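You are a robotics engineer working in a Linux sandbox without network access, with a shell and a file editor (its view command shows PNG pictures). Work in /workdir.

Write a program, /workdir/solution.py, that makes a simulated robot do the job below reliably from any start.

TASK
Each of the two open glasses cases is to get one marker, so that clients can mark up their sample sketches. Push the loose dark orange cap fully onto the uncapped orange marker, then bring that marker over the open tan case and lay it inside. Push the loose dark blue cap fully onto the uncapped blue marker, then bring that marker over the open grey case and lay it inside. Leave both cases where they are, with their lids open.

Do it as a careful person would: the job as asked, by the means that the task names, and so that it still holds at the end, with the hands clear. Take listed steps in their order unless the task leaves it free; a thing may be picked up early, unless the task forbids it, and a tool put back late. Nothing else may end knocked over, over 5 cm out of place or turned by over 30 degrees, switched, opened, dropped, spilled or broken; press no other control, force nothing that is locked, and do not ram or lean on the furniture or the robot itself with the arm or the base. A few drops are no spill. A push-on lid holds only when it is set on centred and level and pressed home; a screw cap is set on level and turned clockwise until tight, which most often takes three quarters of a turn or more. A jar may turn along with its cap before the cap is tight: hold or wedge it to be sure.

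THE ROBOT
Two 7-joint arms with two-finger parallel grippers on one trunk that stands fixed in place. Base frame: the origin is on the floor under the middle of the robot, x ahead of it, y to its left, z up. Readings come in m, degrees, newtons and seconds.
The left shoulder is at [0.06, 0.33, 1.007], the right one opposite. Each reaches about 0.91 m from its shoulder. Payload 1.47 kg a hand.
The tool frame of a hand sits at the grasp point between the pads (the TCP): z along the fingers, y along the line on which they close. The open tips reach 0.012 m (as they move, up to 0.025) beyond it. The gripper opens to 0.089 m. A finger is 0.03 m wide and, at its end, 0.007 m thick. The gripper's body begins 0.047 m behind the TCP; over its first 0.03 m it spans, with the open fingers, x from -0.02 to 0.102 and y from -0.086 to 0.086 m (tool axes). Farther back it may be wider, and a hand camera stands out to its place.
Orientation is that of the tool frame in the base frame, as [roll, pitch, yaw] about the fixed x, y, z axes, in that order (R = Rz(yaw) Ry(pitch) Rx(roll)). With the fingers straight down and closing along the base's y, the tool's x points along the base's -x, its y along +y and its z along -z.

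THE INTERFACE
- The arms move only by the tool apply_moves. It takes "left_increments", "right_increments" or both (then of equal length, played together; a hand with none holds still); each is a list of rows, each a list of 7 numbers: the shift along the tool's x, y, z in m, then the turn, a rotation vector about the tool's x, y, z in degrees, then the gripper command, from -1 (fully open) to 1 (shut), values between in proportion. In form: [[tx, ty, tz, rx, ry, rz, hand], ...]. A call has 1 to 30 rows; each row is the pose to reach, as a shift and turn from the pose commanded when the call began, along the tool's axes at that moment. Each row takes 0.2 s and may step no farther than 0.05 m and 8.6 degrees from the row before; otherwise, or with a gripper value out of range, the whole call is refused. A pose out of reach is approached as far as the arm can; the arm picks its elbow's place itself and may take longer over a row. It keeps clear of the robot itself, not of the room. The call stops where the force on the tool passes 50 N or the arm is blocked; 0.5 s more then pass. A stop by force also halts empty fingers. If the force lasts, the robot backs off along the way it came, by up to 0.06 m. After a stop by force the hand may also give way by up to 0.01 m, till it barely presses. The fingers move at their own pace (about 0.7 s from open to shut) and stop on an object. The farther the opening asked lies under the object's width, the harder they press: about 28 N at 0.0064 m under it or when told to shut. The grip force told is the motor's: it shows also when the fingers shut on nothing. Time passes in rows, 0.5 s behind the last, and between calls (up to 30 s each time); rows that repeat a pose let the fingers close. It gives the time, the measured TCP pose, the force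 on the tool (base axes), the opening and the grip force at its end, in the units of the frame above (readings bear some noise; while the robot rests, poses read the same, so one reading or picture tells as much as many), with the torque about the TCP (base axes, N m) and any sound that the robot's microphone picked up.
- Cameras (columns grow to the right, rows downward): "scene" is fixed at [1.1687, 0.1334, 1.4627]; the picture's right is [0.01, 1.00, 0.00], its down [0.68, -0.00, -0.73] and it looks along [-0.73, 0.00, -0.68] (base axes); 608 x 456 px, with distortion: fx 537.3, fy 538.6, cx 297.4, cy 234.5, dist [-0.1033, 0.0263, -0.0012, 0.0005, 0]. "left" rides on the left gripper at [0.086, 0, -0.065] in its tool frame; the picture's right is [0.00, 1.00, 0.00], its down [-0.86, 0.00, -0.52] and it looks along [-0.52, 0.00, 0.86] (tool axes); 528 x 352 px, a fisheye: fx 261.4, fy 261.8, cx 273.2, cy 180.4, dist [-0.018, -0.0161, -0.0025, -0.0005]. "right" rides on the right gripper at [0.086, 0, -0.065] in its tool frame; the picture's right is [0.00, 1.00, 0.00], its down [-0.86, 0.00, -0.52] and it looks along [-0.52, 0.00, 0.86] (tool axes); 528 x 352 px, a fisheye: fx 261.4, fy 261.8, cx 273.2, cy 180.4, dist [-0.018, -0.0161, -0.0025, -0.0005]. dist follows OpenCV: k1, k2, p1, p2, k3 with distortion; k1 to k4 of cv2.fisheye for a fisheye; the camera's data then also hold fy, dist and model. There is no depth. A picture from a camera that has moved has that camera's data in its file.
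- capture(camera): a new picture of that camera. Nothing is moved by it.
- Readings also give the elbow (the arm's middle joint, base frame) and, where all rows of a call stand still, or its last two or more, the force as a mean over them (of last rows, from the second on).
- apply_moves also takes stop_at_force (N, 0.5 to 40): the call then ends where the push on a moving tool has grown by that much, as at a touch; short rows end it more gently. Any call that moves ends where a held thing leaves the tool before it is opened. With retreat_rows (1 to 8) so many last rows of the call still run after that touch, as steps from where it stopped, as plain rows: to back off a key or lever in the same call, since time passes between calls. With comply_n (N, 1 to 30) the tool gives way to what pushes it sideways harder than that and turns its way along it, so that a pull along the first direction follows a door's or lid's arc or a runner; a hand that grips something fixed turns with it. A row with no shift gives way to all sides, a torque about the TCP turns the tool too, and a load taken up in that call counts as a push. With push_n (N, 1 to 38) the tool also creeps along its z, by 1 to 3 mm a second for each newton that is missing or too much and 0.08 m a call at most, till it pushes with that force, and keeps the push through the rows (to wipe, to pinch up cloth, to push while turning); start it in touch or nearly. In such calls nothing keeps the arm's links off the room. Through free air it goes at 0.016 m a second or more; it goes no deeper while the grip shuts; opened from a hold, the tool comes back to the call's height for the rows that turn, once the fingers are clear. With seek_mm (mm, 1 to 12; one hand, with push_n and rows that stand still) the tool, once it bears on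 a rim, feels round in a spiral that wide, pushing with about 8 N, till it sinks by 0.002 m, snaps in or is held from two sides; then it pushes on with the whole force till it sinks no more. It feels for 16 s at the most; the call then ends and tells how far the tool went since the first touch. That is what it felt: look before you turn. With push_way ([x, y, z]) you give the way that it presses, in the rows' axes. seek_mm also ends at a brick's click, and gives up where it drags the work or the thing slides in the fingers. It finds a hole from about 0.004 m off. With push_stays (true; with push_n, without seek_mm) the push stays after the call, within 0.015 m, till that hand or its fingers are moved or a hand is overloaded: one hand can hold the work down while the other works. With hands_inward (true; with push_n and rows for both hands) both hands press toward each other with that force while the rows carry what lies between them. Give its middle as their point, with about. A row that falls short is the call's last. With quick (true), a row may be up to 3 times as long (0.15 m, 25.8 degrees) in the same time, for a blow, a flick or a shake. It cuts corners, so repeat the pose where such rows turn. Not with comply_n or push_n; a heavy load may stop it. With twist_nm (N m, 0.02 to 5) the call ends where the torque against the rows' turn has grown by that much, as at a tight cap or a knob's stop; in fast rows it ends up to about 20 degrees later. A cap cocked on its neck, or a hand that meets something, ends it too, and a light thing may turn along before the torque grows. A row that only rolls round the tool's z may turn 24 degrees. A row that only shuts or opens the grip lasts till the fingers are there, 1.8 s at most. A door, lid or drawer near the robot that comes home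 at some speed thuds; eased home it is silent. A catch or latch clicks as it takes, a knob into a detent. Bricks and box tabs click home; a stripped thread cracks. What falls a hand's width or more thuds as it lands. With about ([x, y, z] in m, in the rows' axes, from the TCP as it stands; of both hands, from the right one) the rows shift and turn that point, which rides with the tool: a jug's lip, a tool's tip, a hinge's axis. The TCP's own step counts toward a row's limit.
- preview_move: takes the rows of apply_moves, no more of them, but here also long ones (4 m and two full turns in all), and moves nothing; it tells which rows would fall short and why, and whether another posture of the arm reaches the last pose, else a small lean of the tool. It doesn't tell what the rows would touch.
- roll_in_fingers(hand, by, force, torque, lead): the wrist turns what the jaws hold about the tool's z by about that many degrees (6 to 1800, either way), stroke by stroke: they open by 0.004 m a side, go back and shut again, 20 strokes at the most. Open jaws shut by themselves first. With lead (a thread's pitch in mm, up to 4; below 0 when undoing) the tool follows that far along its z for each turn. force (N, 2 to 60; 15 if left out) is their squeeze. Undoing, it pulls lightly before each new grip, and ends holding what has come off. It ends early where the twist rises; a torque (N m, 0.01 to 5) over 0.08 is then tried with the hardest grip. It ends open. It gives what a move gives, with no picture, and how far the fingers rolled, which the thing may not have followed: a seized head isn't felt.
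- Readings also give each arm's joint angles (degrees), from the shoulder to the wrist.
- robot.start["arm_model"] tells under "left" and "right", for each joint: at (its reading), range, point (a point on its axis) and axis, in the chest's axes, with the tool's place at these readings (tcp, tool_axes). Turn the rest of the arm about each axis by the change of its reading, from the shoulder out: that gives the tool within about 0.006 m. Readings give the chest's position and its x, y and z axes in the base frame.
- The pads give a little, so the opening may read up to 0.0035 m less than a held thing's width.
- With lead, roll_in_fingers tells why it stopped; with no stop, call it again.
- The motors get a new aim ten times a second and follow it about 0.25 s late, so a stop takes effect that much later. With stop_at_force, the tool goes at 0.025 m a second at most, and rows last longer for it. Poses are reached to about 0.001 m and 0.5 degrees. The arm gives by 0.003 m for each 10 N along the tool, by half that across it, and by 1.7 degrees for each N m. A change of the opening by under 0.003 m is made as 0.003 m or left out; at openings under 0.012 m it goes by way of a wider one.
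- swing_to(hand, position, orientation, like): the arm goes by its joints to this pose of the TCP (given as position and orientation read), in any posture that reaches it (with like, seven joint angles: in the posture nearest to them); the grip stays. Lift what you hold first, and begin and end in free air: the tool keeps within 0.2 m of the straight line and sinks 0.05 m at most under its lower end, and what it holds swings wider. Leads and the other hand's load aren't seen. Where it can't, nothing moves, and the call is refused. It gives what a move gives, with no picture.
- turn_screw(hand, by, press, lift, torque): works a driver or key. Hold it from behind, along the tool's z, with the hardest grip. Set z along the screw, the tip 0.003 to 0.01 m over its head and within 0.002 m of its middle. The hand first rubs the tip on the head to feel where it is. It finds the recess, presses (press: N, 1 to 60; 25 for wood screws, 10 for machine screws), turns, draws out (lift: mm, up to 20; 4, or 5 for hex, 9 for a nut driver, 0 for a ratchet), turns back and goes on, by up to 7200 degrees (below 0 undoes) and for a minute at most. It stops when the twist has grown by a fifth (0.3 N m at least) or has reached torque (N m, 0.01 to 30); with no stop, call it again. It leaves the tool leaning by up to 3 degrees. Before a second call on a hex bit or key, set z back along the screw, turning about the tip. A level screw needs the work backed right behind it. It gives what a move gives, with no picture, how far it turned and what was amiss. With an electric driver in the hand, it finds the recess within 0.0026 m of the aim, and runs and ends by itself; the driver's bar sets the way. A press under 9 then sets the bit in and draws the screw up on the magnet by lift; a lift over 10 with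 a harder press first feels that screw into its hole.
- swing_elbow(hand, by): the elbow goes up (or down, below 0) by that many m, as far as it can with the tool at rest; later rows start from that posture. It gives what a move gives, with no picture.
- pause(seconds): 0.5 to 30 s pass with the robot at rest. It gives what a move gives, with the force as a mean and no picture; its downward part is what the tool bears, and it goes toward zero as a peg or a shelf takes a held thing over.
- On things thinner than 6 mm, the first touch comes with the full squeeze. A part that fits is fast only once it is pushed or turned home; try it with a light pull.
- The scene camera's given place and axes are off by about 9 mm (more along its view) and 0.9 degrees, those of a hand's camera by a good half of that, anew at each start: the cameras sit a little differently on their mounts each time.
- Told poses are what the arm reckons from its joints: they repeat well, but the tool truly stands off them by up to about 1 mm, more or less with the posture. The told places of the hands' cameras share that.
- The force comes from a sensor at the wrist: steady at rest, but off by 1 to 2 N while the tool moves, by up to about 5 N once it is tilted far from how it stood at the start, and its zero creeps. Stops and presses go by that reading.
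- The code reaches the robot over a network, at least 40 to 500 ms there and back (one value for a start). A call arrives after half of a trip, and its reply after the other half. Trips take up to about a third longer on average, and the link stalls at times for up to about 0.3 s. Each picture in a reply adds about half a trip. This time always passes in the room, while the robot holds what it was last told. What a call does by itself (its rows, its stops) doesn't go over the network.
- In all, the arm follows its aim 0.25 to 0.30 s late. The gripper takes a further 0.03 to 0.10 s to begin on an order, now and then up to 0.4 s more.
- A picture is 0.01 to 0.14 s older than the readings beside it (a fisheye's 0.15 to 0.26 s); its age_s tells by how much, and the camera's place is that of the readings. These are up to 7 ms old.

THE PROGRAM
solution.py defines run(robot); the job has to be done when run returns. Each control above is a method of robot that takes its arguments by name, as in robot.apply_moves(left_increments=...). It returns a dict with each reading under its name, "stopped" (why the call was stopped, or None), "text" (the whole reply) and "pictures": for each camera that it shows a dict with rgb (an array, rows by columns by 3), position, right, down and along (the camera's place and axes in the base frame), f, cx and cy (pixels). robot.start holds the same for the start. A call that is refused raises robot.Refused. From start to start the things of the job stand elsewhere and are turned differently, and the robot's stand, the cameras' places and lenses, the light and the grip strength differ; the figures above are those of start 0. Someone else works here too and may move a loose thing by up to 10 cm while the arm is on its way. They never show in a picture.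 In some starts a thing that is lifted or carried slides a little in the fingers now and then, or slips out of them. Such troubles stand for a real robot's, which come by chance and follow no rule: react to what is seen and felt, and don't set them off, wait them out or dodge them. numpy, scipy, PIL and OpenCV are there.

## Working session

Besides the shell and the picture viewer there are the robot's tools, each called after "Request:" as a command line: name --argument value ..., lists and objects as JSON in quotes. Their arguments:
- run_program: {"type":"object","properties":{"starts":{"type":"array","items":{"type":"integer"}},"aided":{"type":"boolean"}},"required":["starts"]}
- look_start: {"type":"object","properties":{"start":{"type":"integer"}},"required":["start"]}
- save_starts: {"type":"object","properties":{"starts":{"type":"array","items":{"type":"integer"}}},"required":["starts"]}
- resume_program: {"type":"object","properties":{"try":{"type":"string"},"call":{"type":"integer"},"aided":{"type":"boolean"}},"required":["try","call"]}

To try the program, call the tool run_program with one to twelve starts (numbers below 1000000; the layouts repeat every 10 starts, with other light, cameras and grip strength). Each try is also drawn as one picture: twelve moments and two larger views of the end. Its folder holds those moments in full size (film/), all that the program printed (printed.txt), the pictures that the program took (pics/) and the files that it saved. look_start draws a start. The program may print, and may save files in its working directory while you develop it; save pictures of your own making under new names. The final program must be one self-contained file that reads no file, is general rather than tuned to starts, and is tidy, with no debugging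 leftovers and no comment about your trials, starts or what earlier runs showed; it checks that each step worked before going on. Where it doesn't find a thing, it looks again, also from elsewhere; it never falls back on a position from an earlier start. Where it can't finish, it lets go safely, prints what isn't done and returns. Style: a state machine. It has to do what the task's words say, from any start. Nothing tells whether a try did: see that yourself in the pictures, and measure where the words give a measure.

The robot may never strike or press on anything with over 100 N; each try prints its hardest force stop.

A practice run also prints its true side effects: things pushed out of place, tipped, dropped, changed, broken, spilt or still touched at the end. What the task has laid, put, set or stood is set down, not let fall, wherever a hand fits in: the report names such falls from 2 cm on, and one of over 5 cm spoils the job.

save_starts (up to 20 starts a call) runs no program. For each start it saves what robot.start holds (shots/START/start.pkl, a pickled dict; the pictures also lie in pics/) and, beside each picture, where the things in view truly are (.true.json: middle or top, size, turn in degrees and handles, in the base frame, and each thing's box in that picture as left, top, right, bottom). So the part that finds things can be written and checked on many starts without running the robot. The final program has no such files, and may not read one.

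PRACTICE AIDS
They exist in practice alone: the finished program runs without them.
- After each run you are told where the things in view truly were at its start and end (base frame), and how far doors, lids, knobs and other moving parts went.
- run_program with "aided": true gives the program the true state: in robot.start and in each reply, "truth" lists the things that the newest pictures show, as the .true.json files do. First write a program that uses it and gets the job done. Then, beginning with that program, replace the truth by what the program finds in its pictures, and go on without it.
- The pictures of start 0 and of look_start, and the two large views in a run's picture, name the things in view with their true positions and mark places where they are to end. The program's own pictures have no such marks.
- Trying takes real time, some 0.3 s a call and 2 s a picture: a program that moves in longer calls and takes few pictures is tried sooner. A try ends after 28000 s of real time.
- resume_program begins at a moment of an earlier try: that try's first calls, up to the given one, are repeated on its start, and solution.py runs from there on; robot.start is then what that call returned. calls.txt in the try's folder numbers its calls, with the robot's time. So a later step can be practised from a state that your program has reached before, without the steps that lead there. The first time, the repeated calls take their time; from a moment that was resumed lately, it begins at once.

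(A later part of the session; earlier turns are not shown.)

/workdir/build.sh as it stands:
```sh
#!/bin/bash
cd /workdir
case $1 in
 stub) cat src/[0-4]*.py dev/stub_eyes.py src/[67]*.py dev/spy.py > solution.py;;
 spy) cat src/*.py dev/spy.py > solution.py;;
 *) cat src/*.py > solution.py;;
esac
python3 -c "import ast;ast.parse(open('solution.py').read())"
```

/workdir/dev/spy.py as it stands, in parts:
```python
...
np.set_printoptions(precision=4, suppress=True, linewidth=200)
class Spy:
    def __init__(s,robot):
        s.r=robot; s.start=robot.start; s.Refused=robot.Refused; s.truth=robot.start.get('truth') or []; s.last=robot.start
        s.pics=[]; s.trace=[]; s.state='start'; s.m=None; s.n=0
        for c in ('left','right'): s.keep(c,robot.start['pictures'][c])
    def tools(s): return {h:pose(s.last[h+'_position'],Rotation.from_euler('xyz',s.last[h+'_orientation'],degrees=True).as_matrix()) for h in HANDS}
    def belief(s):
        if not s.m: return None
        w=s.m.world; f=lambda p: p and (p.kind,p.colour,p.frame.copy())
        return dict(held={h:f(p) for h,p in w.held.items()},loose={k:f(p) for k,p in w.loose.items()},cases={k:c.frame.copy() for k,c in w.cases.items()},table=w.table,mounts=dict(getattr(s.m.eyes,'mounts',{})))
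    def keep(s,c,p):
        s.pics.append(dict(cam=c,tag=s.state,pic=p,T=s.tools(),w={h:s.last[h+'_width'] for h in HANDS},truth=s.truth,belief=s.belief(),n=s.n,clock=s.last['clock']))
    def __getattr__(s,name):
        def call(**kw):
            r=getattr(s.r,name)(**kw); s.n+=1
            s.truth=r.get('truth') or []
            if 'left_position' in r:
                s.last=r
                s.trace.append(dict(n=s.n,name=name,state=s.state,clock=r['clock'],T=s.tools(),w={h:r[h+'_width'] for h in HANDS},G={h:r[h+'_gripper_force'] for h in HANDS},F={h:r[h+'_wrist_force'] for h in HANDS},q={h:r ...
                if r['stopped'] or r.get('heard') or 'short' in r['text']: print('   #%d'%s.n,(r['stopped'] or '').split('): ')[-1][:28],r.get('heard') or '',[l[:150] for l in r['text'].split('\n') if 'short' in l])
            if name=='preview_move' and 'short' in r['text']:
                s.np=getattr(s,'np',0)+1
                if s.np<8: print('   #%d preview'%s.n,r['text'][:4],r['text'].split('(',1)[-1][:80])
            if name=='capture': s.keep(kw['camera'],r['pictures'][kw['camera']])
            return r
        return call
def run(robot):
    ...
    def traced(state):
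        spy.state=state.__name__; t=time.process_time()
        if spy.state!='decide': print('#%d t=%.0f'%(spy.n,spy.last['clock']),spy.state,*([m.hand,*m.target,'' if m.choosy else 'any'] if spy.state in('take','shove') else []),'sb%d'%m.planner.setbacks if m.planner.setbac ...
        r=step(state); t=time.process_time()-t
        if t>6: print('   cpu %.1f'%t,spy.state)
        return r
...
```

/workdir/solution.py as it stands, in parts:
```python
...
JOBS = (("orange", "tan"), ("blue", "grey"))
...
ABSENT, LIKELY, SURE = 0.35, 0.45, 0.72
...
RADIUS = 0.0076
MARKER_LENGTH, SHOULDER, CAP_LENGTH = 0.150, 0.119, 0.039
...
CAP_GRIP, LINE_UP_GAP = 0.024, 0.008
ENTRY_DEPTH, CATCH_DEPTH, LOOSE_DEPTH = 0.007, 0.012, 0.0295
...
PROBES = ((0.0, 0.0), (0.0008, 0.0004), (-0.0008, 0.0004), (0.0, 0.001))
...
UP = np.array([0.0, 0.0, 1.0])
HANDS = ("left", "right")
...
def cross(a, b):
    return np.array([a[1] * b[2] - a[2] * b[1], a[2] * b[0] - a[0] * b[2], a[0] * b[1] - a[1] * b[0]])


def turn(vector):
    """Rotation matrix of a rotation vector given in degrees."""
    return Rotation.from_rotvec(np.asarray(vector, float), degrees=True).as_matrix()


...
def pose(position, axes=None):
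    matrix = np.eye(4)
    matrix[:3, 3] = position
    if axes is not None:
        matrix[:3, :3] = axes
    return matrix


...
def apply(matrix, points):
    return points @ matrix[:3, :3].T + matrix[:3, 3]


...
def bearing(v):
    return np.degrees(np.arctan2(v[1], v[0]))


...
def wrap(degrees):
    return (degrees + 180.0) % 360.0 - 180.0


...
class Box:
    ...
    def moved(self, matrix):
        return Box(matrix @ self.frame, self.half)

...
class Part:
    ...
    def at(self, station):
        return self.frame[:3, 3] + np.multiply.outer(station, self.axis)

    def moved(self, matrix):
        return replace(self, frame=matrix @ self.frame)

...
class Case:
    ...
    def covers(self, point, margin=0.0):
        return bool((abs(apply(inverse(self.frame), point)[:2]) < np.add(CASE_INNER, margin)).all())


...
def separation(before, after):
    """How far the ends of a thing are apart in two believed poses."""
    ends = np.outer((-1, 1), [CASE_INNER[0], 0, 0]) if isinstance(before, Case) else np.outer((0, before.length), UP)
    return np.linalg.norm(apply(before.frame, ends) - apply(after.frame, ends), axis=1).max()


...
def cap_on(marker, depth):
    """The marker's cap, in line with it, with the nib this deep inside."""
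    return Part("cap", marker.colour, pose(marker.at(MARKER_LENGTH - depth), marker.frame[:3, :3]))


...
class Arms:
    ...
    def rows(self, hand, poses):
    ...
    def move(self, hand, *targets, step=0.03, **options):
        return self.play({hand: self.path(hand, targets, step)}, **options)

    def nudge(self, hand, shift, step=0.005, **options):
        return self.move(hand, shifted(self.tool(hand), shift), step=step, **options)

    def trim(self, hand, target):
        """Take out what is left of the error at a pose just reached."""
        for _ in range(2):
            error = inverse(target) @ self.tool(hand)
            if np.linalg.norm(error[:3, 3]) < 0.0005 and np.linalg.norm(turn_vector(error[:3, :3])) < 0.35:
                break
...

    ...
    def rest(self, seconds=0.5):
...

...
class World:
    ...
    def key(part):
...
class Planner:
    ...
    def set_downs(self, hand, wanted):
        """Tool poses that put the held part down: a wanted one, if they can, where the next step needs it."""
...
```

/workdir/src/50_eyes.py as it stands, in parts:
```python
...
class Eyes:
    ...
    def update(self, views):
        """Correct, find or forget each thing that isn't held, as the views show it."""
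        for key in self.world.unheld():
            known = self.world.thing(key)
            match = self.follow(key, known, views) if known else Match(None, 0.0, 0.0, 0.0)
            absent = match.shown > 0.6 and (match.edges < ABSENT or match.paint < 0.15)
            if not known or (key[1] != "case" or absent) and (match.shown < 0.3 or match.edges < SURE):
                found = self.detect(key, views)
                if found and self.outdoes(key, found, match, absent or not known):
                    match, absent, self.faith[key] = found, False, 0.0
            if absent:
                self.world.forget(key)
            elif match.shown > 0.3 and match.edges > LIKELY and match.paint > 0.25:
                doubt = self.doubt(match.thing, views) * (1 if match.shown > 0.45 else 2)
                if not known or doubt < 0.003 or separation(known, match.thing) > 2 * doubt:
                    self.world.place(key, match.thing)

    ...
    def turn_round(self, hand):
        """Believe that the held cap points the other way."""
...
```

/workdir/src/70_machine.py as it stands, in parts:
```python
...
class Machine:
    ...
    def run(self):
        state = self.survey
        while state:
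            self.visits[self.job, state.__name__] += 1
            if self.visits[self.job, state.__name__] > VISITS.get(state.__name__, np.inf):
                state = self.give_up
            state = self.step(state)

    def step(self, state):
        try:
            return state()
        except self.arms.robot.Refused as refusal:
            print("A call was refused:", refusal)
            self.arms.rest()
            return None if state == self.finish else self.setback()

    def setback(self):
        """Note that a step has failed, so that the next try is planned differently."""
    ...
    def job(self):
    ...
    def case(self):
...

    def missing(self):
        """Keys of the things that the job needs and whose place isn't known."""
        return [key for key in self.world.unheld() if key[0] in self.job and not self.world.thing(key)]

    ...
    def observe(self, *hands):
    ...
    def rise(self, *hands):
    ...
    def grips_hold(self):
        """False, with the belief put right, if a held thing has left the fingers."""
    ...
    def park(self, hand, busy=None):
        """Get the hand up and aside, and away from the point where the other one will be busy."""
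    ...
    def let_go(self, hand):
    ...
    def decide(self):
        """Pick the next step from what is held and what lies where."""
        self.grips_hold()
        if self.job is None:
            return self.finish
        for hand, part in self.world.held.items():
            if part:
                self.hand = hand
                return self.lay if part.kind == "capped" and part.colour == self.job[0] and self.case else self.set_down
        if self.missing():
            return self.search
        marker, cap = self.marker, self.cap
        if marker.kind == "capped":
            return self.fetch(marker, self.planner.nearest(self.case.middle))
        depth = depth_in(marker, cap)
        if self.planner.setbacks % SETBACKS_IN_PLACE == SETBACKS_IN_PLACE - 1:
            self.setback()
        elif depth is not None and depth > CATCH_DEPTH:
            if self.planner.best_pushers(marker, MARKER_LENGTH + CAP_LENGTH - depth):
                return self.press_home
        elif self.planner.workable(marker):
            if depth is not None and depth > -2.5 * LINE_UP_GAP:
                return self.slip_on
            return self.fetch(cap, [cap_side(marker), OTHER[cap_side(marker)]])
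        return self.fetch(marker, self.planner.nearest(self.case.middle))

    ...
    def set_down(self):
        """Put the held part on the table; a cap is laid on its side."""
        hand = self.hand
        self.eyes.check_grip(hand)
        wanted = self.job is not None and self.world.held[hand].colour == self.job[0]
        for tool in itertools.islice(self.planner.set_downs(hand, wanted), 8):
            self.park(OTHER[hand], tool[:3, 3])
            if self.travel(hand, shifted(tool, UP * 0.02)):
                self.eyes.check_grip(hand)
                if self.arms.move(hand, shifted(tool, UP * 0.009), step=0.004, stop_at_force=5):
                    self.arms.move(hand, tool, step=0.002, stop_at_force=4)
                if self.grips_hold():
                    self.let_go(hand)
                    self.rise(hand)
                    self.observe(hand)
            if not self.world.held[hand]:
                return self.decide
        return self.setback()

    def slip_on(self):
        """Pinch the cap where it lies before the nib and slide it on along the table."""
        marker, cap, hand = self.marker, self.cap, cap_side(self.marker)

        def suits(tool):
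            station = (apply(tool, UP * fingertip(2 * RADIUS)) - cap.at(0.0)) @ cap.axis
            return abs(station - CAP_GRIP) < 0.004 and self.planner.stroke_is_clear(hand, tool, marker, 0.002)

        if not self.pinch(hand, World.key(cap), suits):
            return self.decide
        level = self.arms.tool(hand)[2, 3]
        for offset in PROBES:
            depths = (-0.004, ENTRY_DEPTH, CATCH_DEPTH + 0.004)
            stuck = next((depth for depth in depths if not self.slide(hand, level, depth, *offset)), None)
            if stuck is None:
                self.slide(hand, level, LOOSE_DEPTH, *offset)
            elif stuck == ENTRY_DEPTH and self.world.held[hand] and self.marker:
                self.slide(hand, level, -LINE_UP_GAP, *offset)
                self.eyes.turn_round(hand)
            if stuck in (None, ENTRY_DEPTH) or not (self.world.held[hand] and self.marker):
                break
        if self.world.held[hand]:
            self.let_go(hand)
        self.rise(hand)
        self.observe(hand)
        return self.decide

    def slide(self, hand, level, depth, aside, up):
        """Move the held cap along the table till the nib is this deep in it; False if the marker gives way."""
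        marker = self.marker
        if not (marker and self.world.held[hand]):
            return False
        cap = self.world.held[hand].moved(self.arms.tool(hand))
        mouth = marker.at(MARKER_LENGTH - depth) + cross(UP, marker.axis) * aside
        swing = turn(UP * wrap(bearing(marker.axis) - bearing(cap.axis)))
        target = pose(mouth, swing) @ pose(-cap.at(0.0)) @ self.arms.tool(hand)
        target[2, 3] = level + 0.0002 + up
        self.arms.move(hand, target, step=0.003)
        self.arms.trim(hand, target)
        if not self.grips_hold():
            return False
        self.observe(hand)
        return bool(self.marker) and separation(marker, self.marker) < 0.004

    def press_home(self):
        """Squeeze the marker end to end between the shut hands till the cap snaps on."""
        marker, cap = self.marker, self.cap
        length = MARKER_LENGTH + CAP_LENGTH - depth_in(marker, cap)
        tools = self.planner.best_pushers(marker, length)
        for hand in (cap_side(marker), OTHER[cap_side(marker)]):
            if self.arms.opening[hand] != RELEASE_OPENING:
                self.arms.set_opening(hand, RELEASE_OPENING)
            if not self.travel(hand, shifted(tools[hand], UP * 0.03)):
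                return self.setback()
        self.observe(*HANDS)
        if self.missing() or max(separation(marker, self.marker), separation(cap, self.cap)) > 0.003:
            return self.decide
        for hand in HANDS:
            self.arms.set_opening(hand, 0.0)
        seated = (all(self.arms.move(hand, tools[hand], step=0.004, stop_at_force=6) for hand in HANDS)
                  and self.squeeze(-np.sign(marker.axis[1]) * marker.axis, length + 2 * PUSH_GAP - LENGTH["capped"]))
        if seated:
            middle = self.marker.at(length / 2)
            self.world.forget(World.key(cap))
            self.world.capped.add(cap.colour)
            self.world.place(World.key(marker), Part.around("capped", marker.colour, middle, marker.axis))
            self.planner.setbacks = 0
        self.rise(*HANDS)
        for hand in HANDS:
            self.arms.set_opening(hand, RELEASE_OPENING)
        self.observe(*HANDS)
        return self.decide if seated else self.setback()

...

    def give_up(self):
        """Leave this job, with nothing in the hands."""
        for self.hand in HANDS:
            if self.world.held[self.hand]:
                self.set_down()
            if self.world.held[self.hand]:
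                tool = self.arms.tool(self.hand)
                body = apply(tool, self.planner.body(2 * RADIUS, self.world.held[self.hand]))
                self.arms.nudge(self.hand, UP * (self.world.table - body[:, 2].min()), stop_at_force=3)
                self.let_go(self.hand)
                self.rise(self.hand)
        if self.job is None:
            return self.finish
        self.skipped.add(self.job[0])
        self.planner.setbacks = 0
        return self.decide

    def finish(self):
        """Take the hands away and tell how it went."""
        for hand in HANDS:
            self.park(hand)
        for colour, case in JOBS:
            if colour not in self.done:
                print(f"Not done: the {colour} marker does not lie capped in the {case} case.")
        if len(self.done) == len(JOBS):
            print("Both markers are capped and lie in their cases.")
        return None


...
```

View /workdir/dev/a.png

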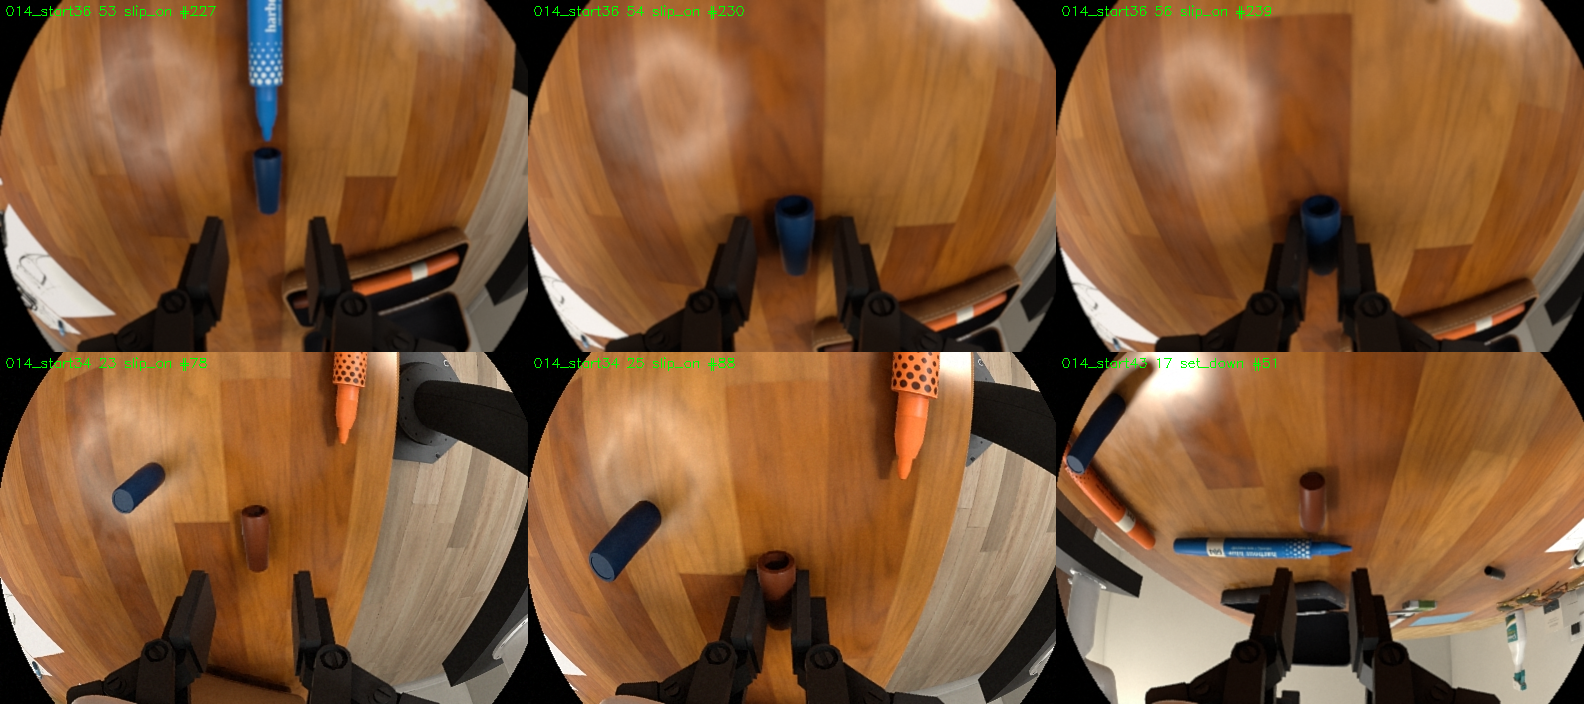

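```bash
cd /workdir && export OMP_NUM_THREADS=1 OPENBLAS_NUM_THREADS=1; python3 - <<'EOF'
p='src/50_eyes.py'; s=open(p).read()
s=s.replace('''            absent = match.shown > 0.6 and (match.edges < ABSENT or match.paint < 0.15)
''','''            lacks = (match.edges < ABSENT) + int(match.paint < 0.15)
            absent = (match.shown > 0.6 and lacks > 0) or (match.shown > 0.35 and lacks == 2 and key[1] != "case")
''')
open(p,'w').write(s)

p='src/70_machine.py'; s=open(p).read()
a=s.index("        level = self.arms.tool(hand)[2, 3]"); b=s.index("    def press_home")
s=s[:a]+'''        level = self.arms.tool(hand)[2, 3]
        for offset in PROBES:
            depths = (-0.004, ENTRY_DEPTH, CATCH_DEPTH + 0.004)
            stuck = next((depth for depth in depths if not self.slide(hand, level, depth, *offset)), None)
            if stuck is None:
                self.slide(hand, level, LOOSE_DEPTH, *offset)
            elif stuck == ENTRY_DEPTH and self.at_nib(hand):
                # The nib is too thin to catch on the rim: it has met the cap's closed end.
                self.slide(hand, level, -LINE_UP_GAP, *offset)
                self.eyes.turn_round(hand)
            if stuck is None or not self.at_nib(hand):
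                break
        if self.world.held[hand]:
            self.let_go(hand)
        self.rise(hand)
        self.observe(hand)
        return self.decide

    def at_nib(self, hand):
        """Whether the hand holds the cap with its mouth at the marker's nib."""
        if not (self.marker and self.world.held[hand]):
            return False
        return separation(self.world.held[hand].moved(self.arms.tool(hand)), cap_on(self.marker, 0.0)) < 0.03

    def slide(self, hand, level, depth, aside, up):
        """Move the held cap along the table till the nib is this deep in it; False if the marker gives way."""
        if not self.at_nib(hand):
            return False
        marker, cap = self.marker, self.world.held[hand].moved(self.arms.tool(hand))
        mouth = marker.at(MARKER_LENGTH - depth) + cross(UP, marker.axis) * aside
        swing = turn(UP * wrap(bearing(marker.axis) - bearing(cap.axis)))
        target = pose(mouth, swing) @ pose(-cap.at(0.0)) @ self.arms.tool(hand)
        target[2, 3] = level + 0.0002 + up
        self.arms.move(hand, target, step=0.003)
        self.arms.trim(hand, target)
        if not self.grips_hold():
            return False
        self.observe(hand)
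        return bool(self.marker) and separation(marker, self.marker) < 0.004

'''+s[b:]
s=s.replace('''                self.slide(hand, level, -LINE_UP_GAP, *offset)
                self.eyes.turn_round(hand)
''','''                self.eyes.turn_round(hand)
                self.arms.nudge(hand, self.marker.axis * LINE_UP_GAP)
''')
a=s.index("    def give_up"); b=s.index("        for colour, case in JOBS:\n            if colour not in")
s=s[:a]+'''    def give_up(self):
        """Leave the job in hand and go on with the next."""
        if self.job is None:
            return self.finish
        self.skipped.add(self.job[0])
        self.planner.setbacks = 0
        return self.decide

    def finish(self):
        """Let go of what is still held, take the hands away and tell how it went."""
        for hand in HANDS:
            if self.world.held[hand]:
                body = apply(self.arms.tool(hand), self.planner.body(2 * RADIUS, self.world.held[hand]))
                self.arms.nudge(hand, UP * (self.world.table - body[:, 2].min()), stop_at_force=3)
                self.let_go(hand)
                self.rise(hand)
        for hand in HANDS:
            self.park(hand)
        return None

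    def report(self):
'''+s[b:]
s=s.replace('''            print("Both markers are capped and lie in their cases.")
        return None
''','''            print("Both markers are capped and lie in their cases.")
''')
s=s.replace('''            state = self.step(state)

    def step(self, state):
        try:
            return state()
        except self.arms.robot.Refused as refusal:
            print("A call was refused:", refusal)
            self.arms.rest()
            return None if state == self.finish else self.setback()
''','''            state = self.step(state)
        self.report()

    def step(self, state):
        """Run one state; if it breaks off, go on from what is known."""
        try:
            return state()
        except Exception as error:
            print(f"The step {state.__name__} broke off: {error!r}")
            return None if state in (self.survey, self.finish) else self.setback()
''')
s=s.replace('''        if self.job is None:
            return self.finish
        for hand, part in self.world.held.items():
            if part:
                self.hand = hand
                return self.lay if part.kind == "capped" and part.colour == self.job[0] and self.case else self.set_down
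        if self.missing():''','''        for hand, part in self.world.held.items():
            if part:
                self.hand = hand
                return self.lay if part.kind == "capped" and self.wants(part) and self.case else self.set_down
        if self.job is None:
            return self.finish
        if self.missing():''')
s=s.replace('''    def missing(self):''','''    def wants(self, part):
        return self.job is not None and part.colour == self.job[0]

    def missing(self):''')
s=s.replace('''        wanted = self.job is not None and self.world.held[hand].colour == self.job[0]
        for tool in itertools.islice(self.planner.set_downs(hand, wanted), 8):''','''        for tool in itertools.islice(self.planner.set_downs(hand, self.wants(self.world.held[hand])), 8):''')
open(p,'w').write(s)

p='dev/spy.py'; s=open(p).read()
s=s.replace('''        def call(**kw):
            r=getattr(s.r,name)(**kw); s.n+=1
''','''        def call(**kw):
            r=inject(s,name,kw) or getattr(s.r,name)(**kw); s.n+=1
''')
s=s.replace('''        r=step(state); t=time.process_time()-t''','''        def logged():
            try: return state()
            except Exception: traceback.print_exc(file=sys.stdout); raise
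        logged.__name__=state.__name__
        r=step(logged if spy.state not in('survey','finish') else state); t=time.process_time()-t''')
s=s.replace("class Spy:","def inject(s,name,kw): return None\nclass Spy:")
open(p,'w').write(s)
EOF
cat > dev/inject.py <<'EOF'

def inject(s,name,kw):
    """development only: drop the load near a case, or elsewhere"""
    if name!='apply_moves' or not s.m or s.state not in('lay','set_down'): return None
    if not hasattr(s,'dice'): s.dice=np.random.default_rng(int(s.start['pictures']['left']['rgb'].sum())); s.drops=Counter()
    for h in HANDS:
        p=s.m.world.held[h]; rows=kw.get(h+'_increments')
        if not p or not rows or len(rows)<5 or rows[0][6]<0.99 or 'stop_at_force' in kw: continue
        T=s.tools()[h]; mids=[apply(T@pose(r[:3],turn(r[3:6])),p.middle) for r in rows]
        if p.kind=='capped':
            ok=[k for k,m in enumerate(mids) if s.m.case.covers(m,0.06)]; lim,pr=3,0.6
        else: ok=list(range(len(rows))); lim,pr=1,0.25
        if ok and s.drops[p.colour,p.kind]<lim and s.dice.random()<pr:
            s.drops[p.colour,p.kind]+=1; k=int(s.dice.choice(ok))
            s.r.apply_moves(**{h+'_increments':rows[:k+1]})
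            s.r.apply_moves(**{h+'_increments':[[0,0,0,0,0,0,0.2]]*3})
            print('   INJECT',p.kind,np.round(mids[k],3))
            return s.r.apply_moves(**{h+'_increments':[[0,0,0,0,0,0,1]]*4})
    return None
EOF
sed -i 's# spy) cat# drop) cat src/*.py dev/spy.py dev/inject.py > solution.py;;\n spy) cat#' build.sh; ./build.sh drop; grep -n "turn_round" -B4 -A4 src/70_machine.py
```

```text
301-            if stuck is None:
302-                self.slide(hand, level, LOOSE_DEPTH, *offset)
303-            elif stuck == ENTRY_DEPTH and self.at_nib(hand):
304-                # The nib is too thin to catch on the rim: it has met the cap's closed end.
305:                self.eyes.turn_round(hand)
306-                self.arms.nudge(hand, self.marker.axis * LINE_UP_GAP)
307-            if stuck is None or not self.at_nib(hand):
308-                break
309-        if self.world.held[hand]:
```

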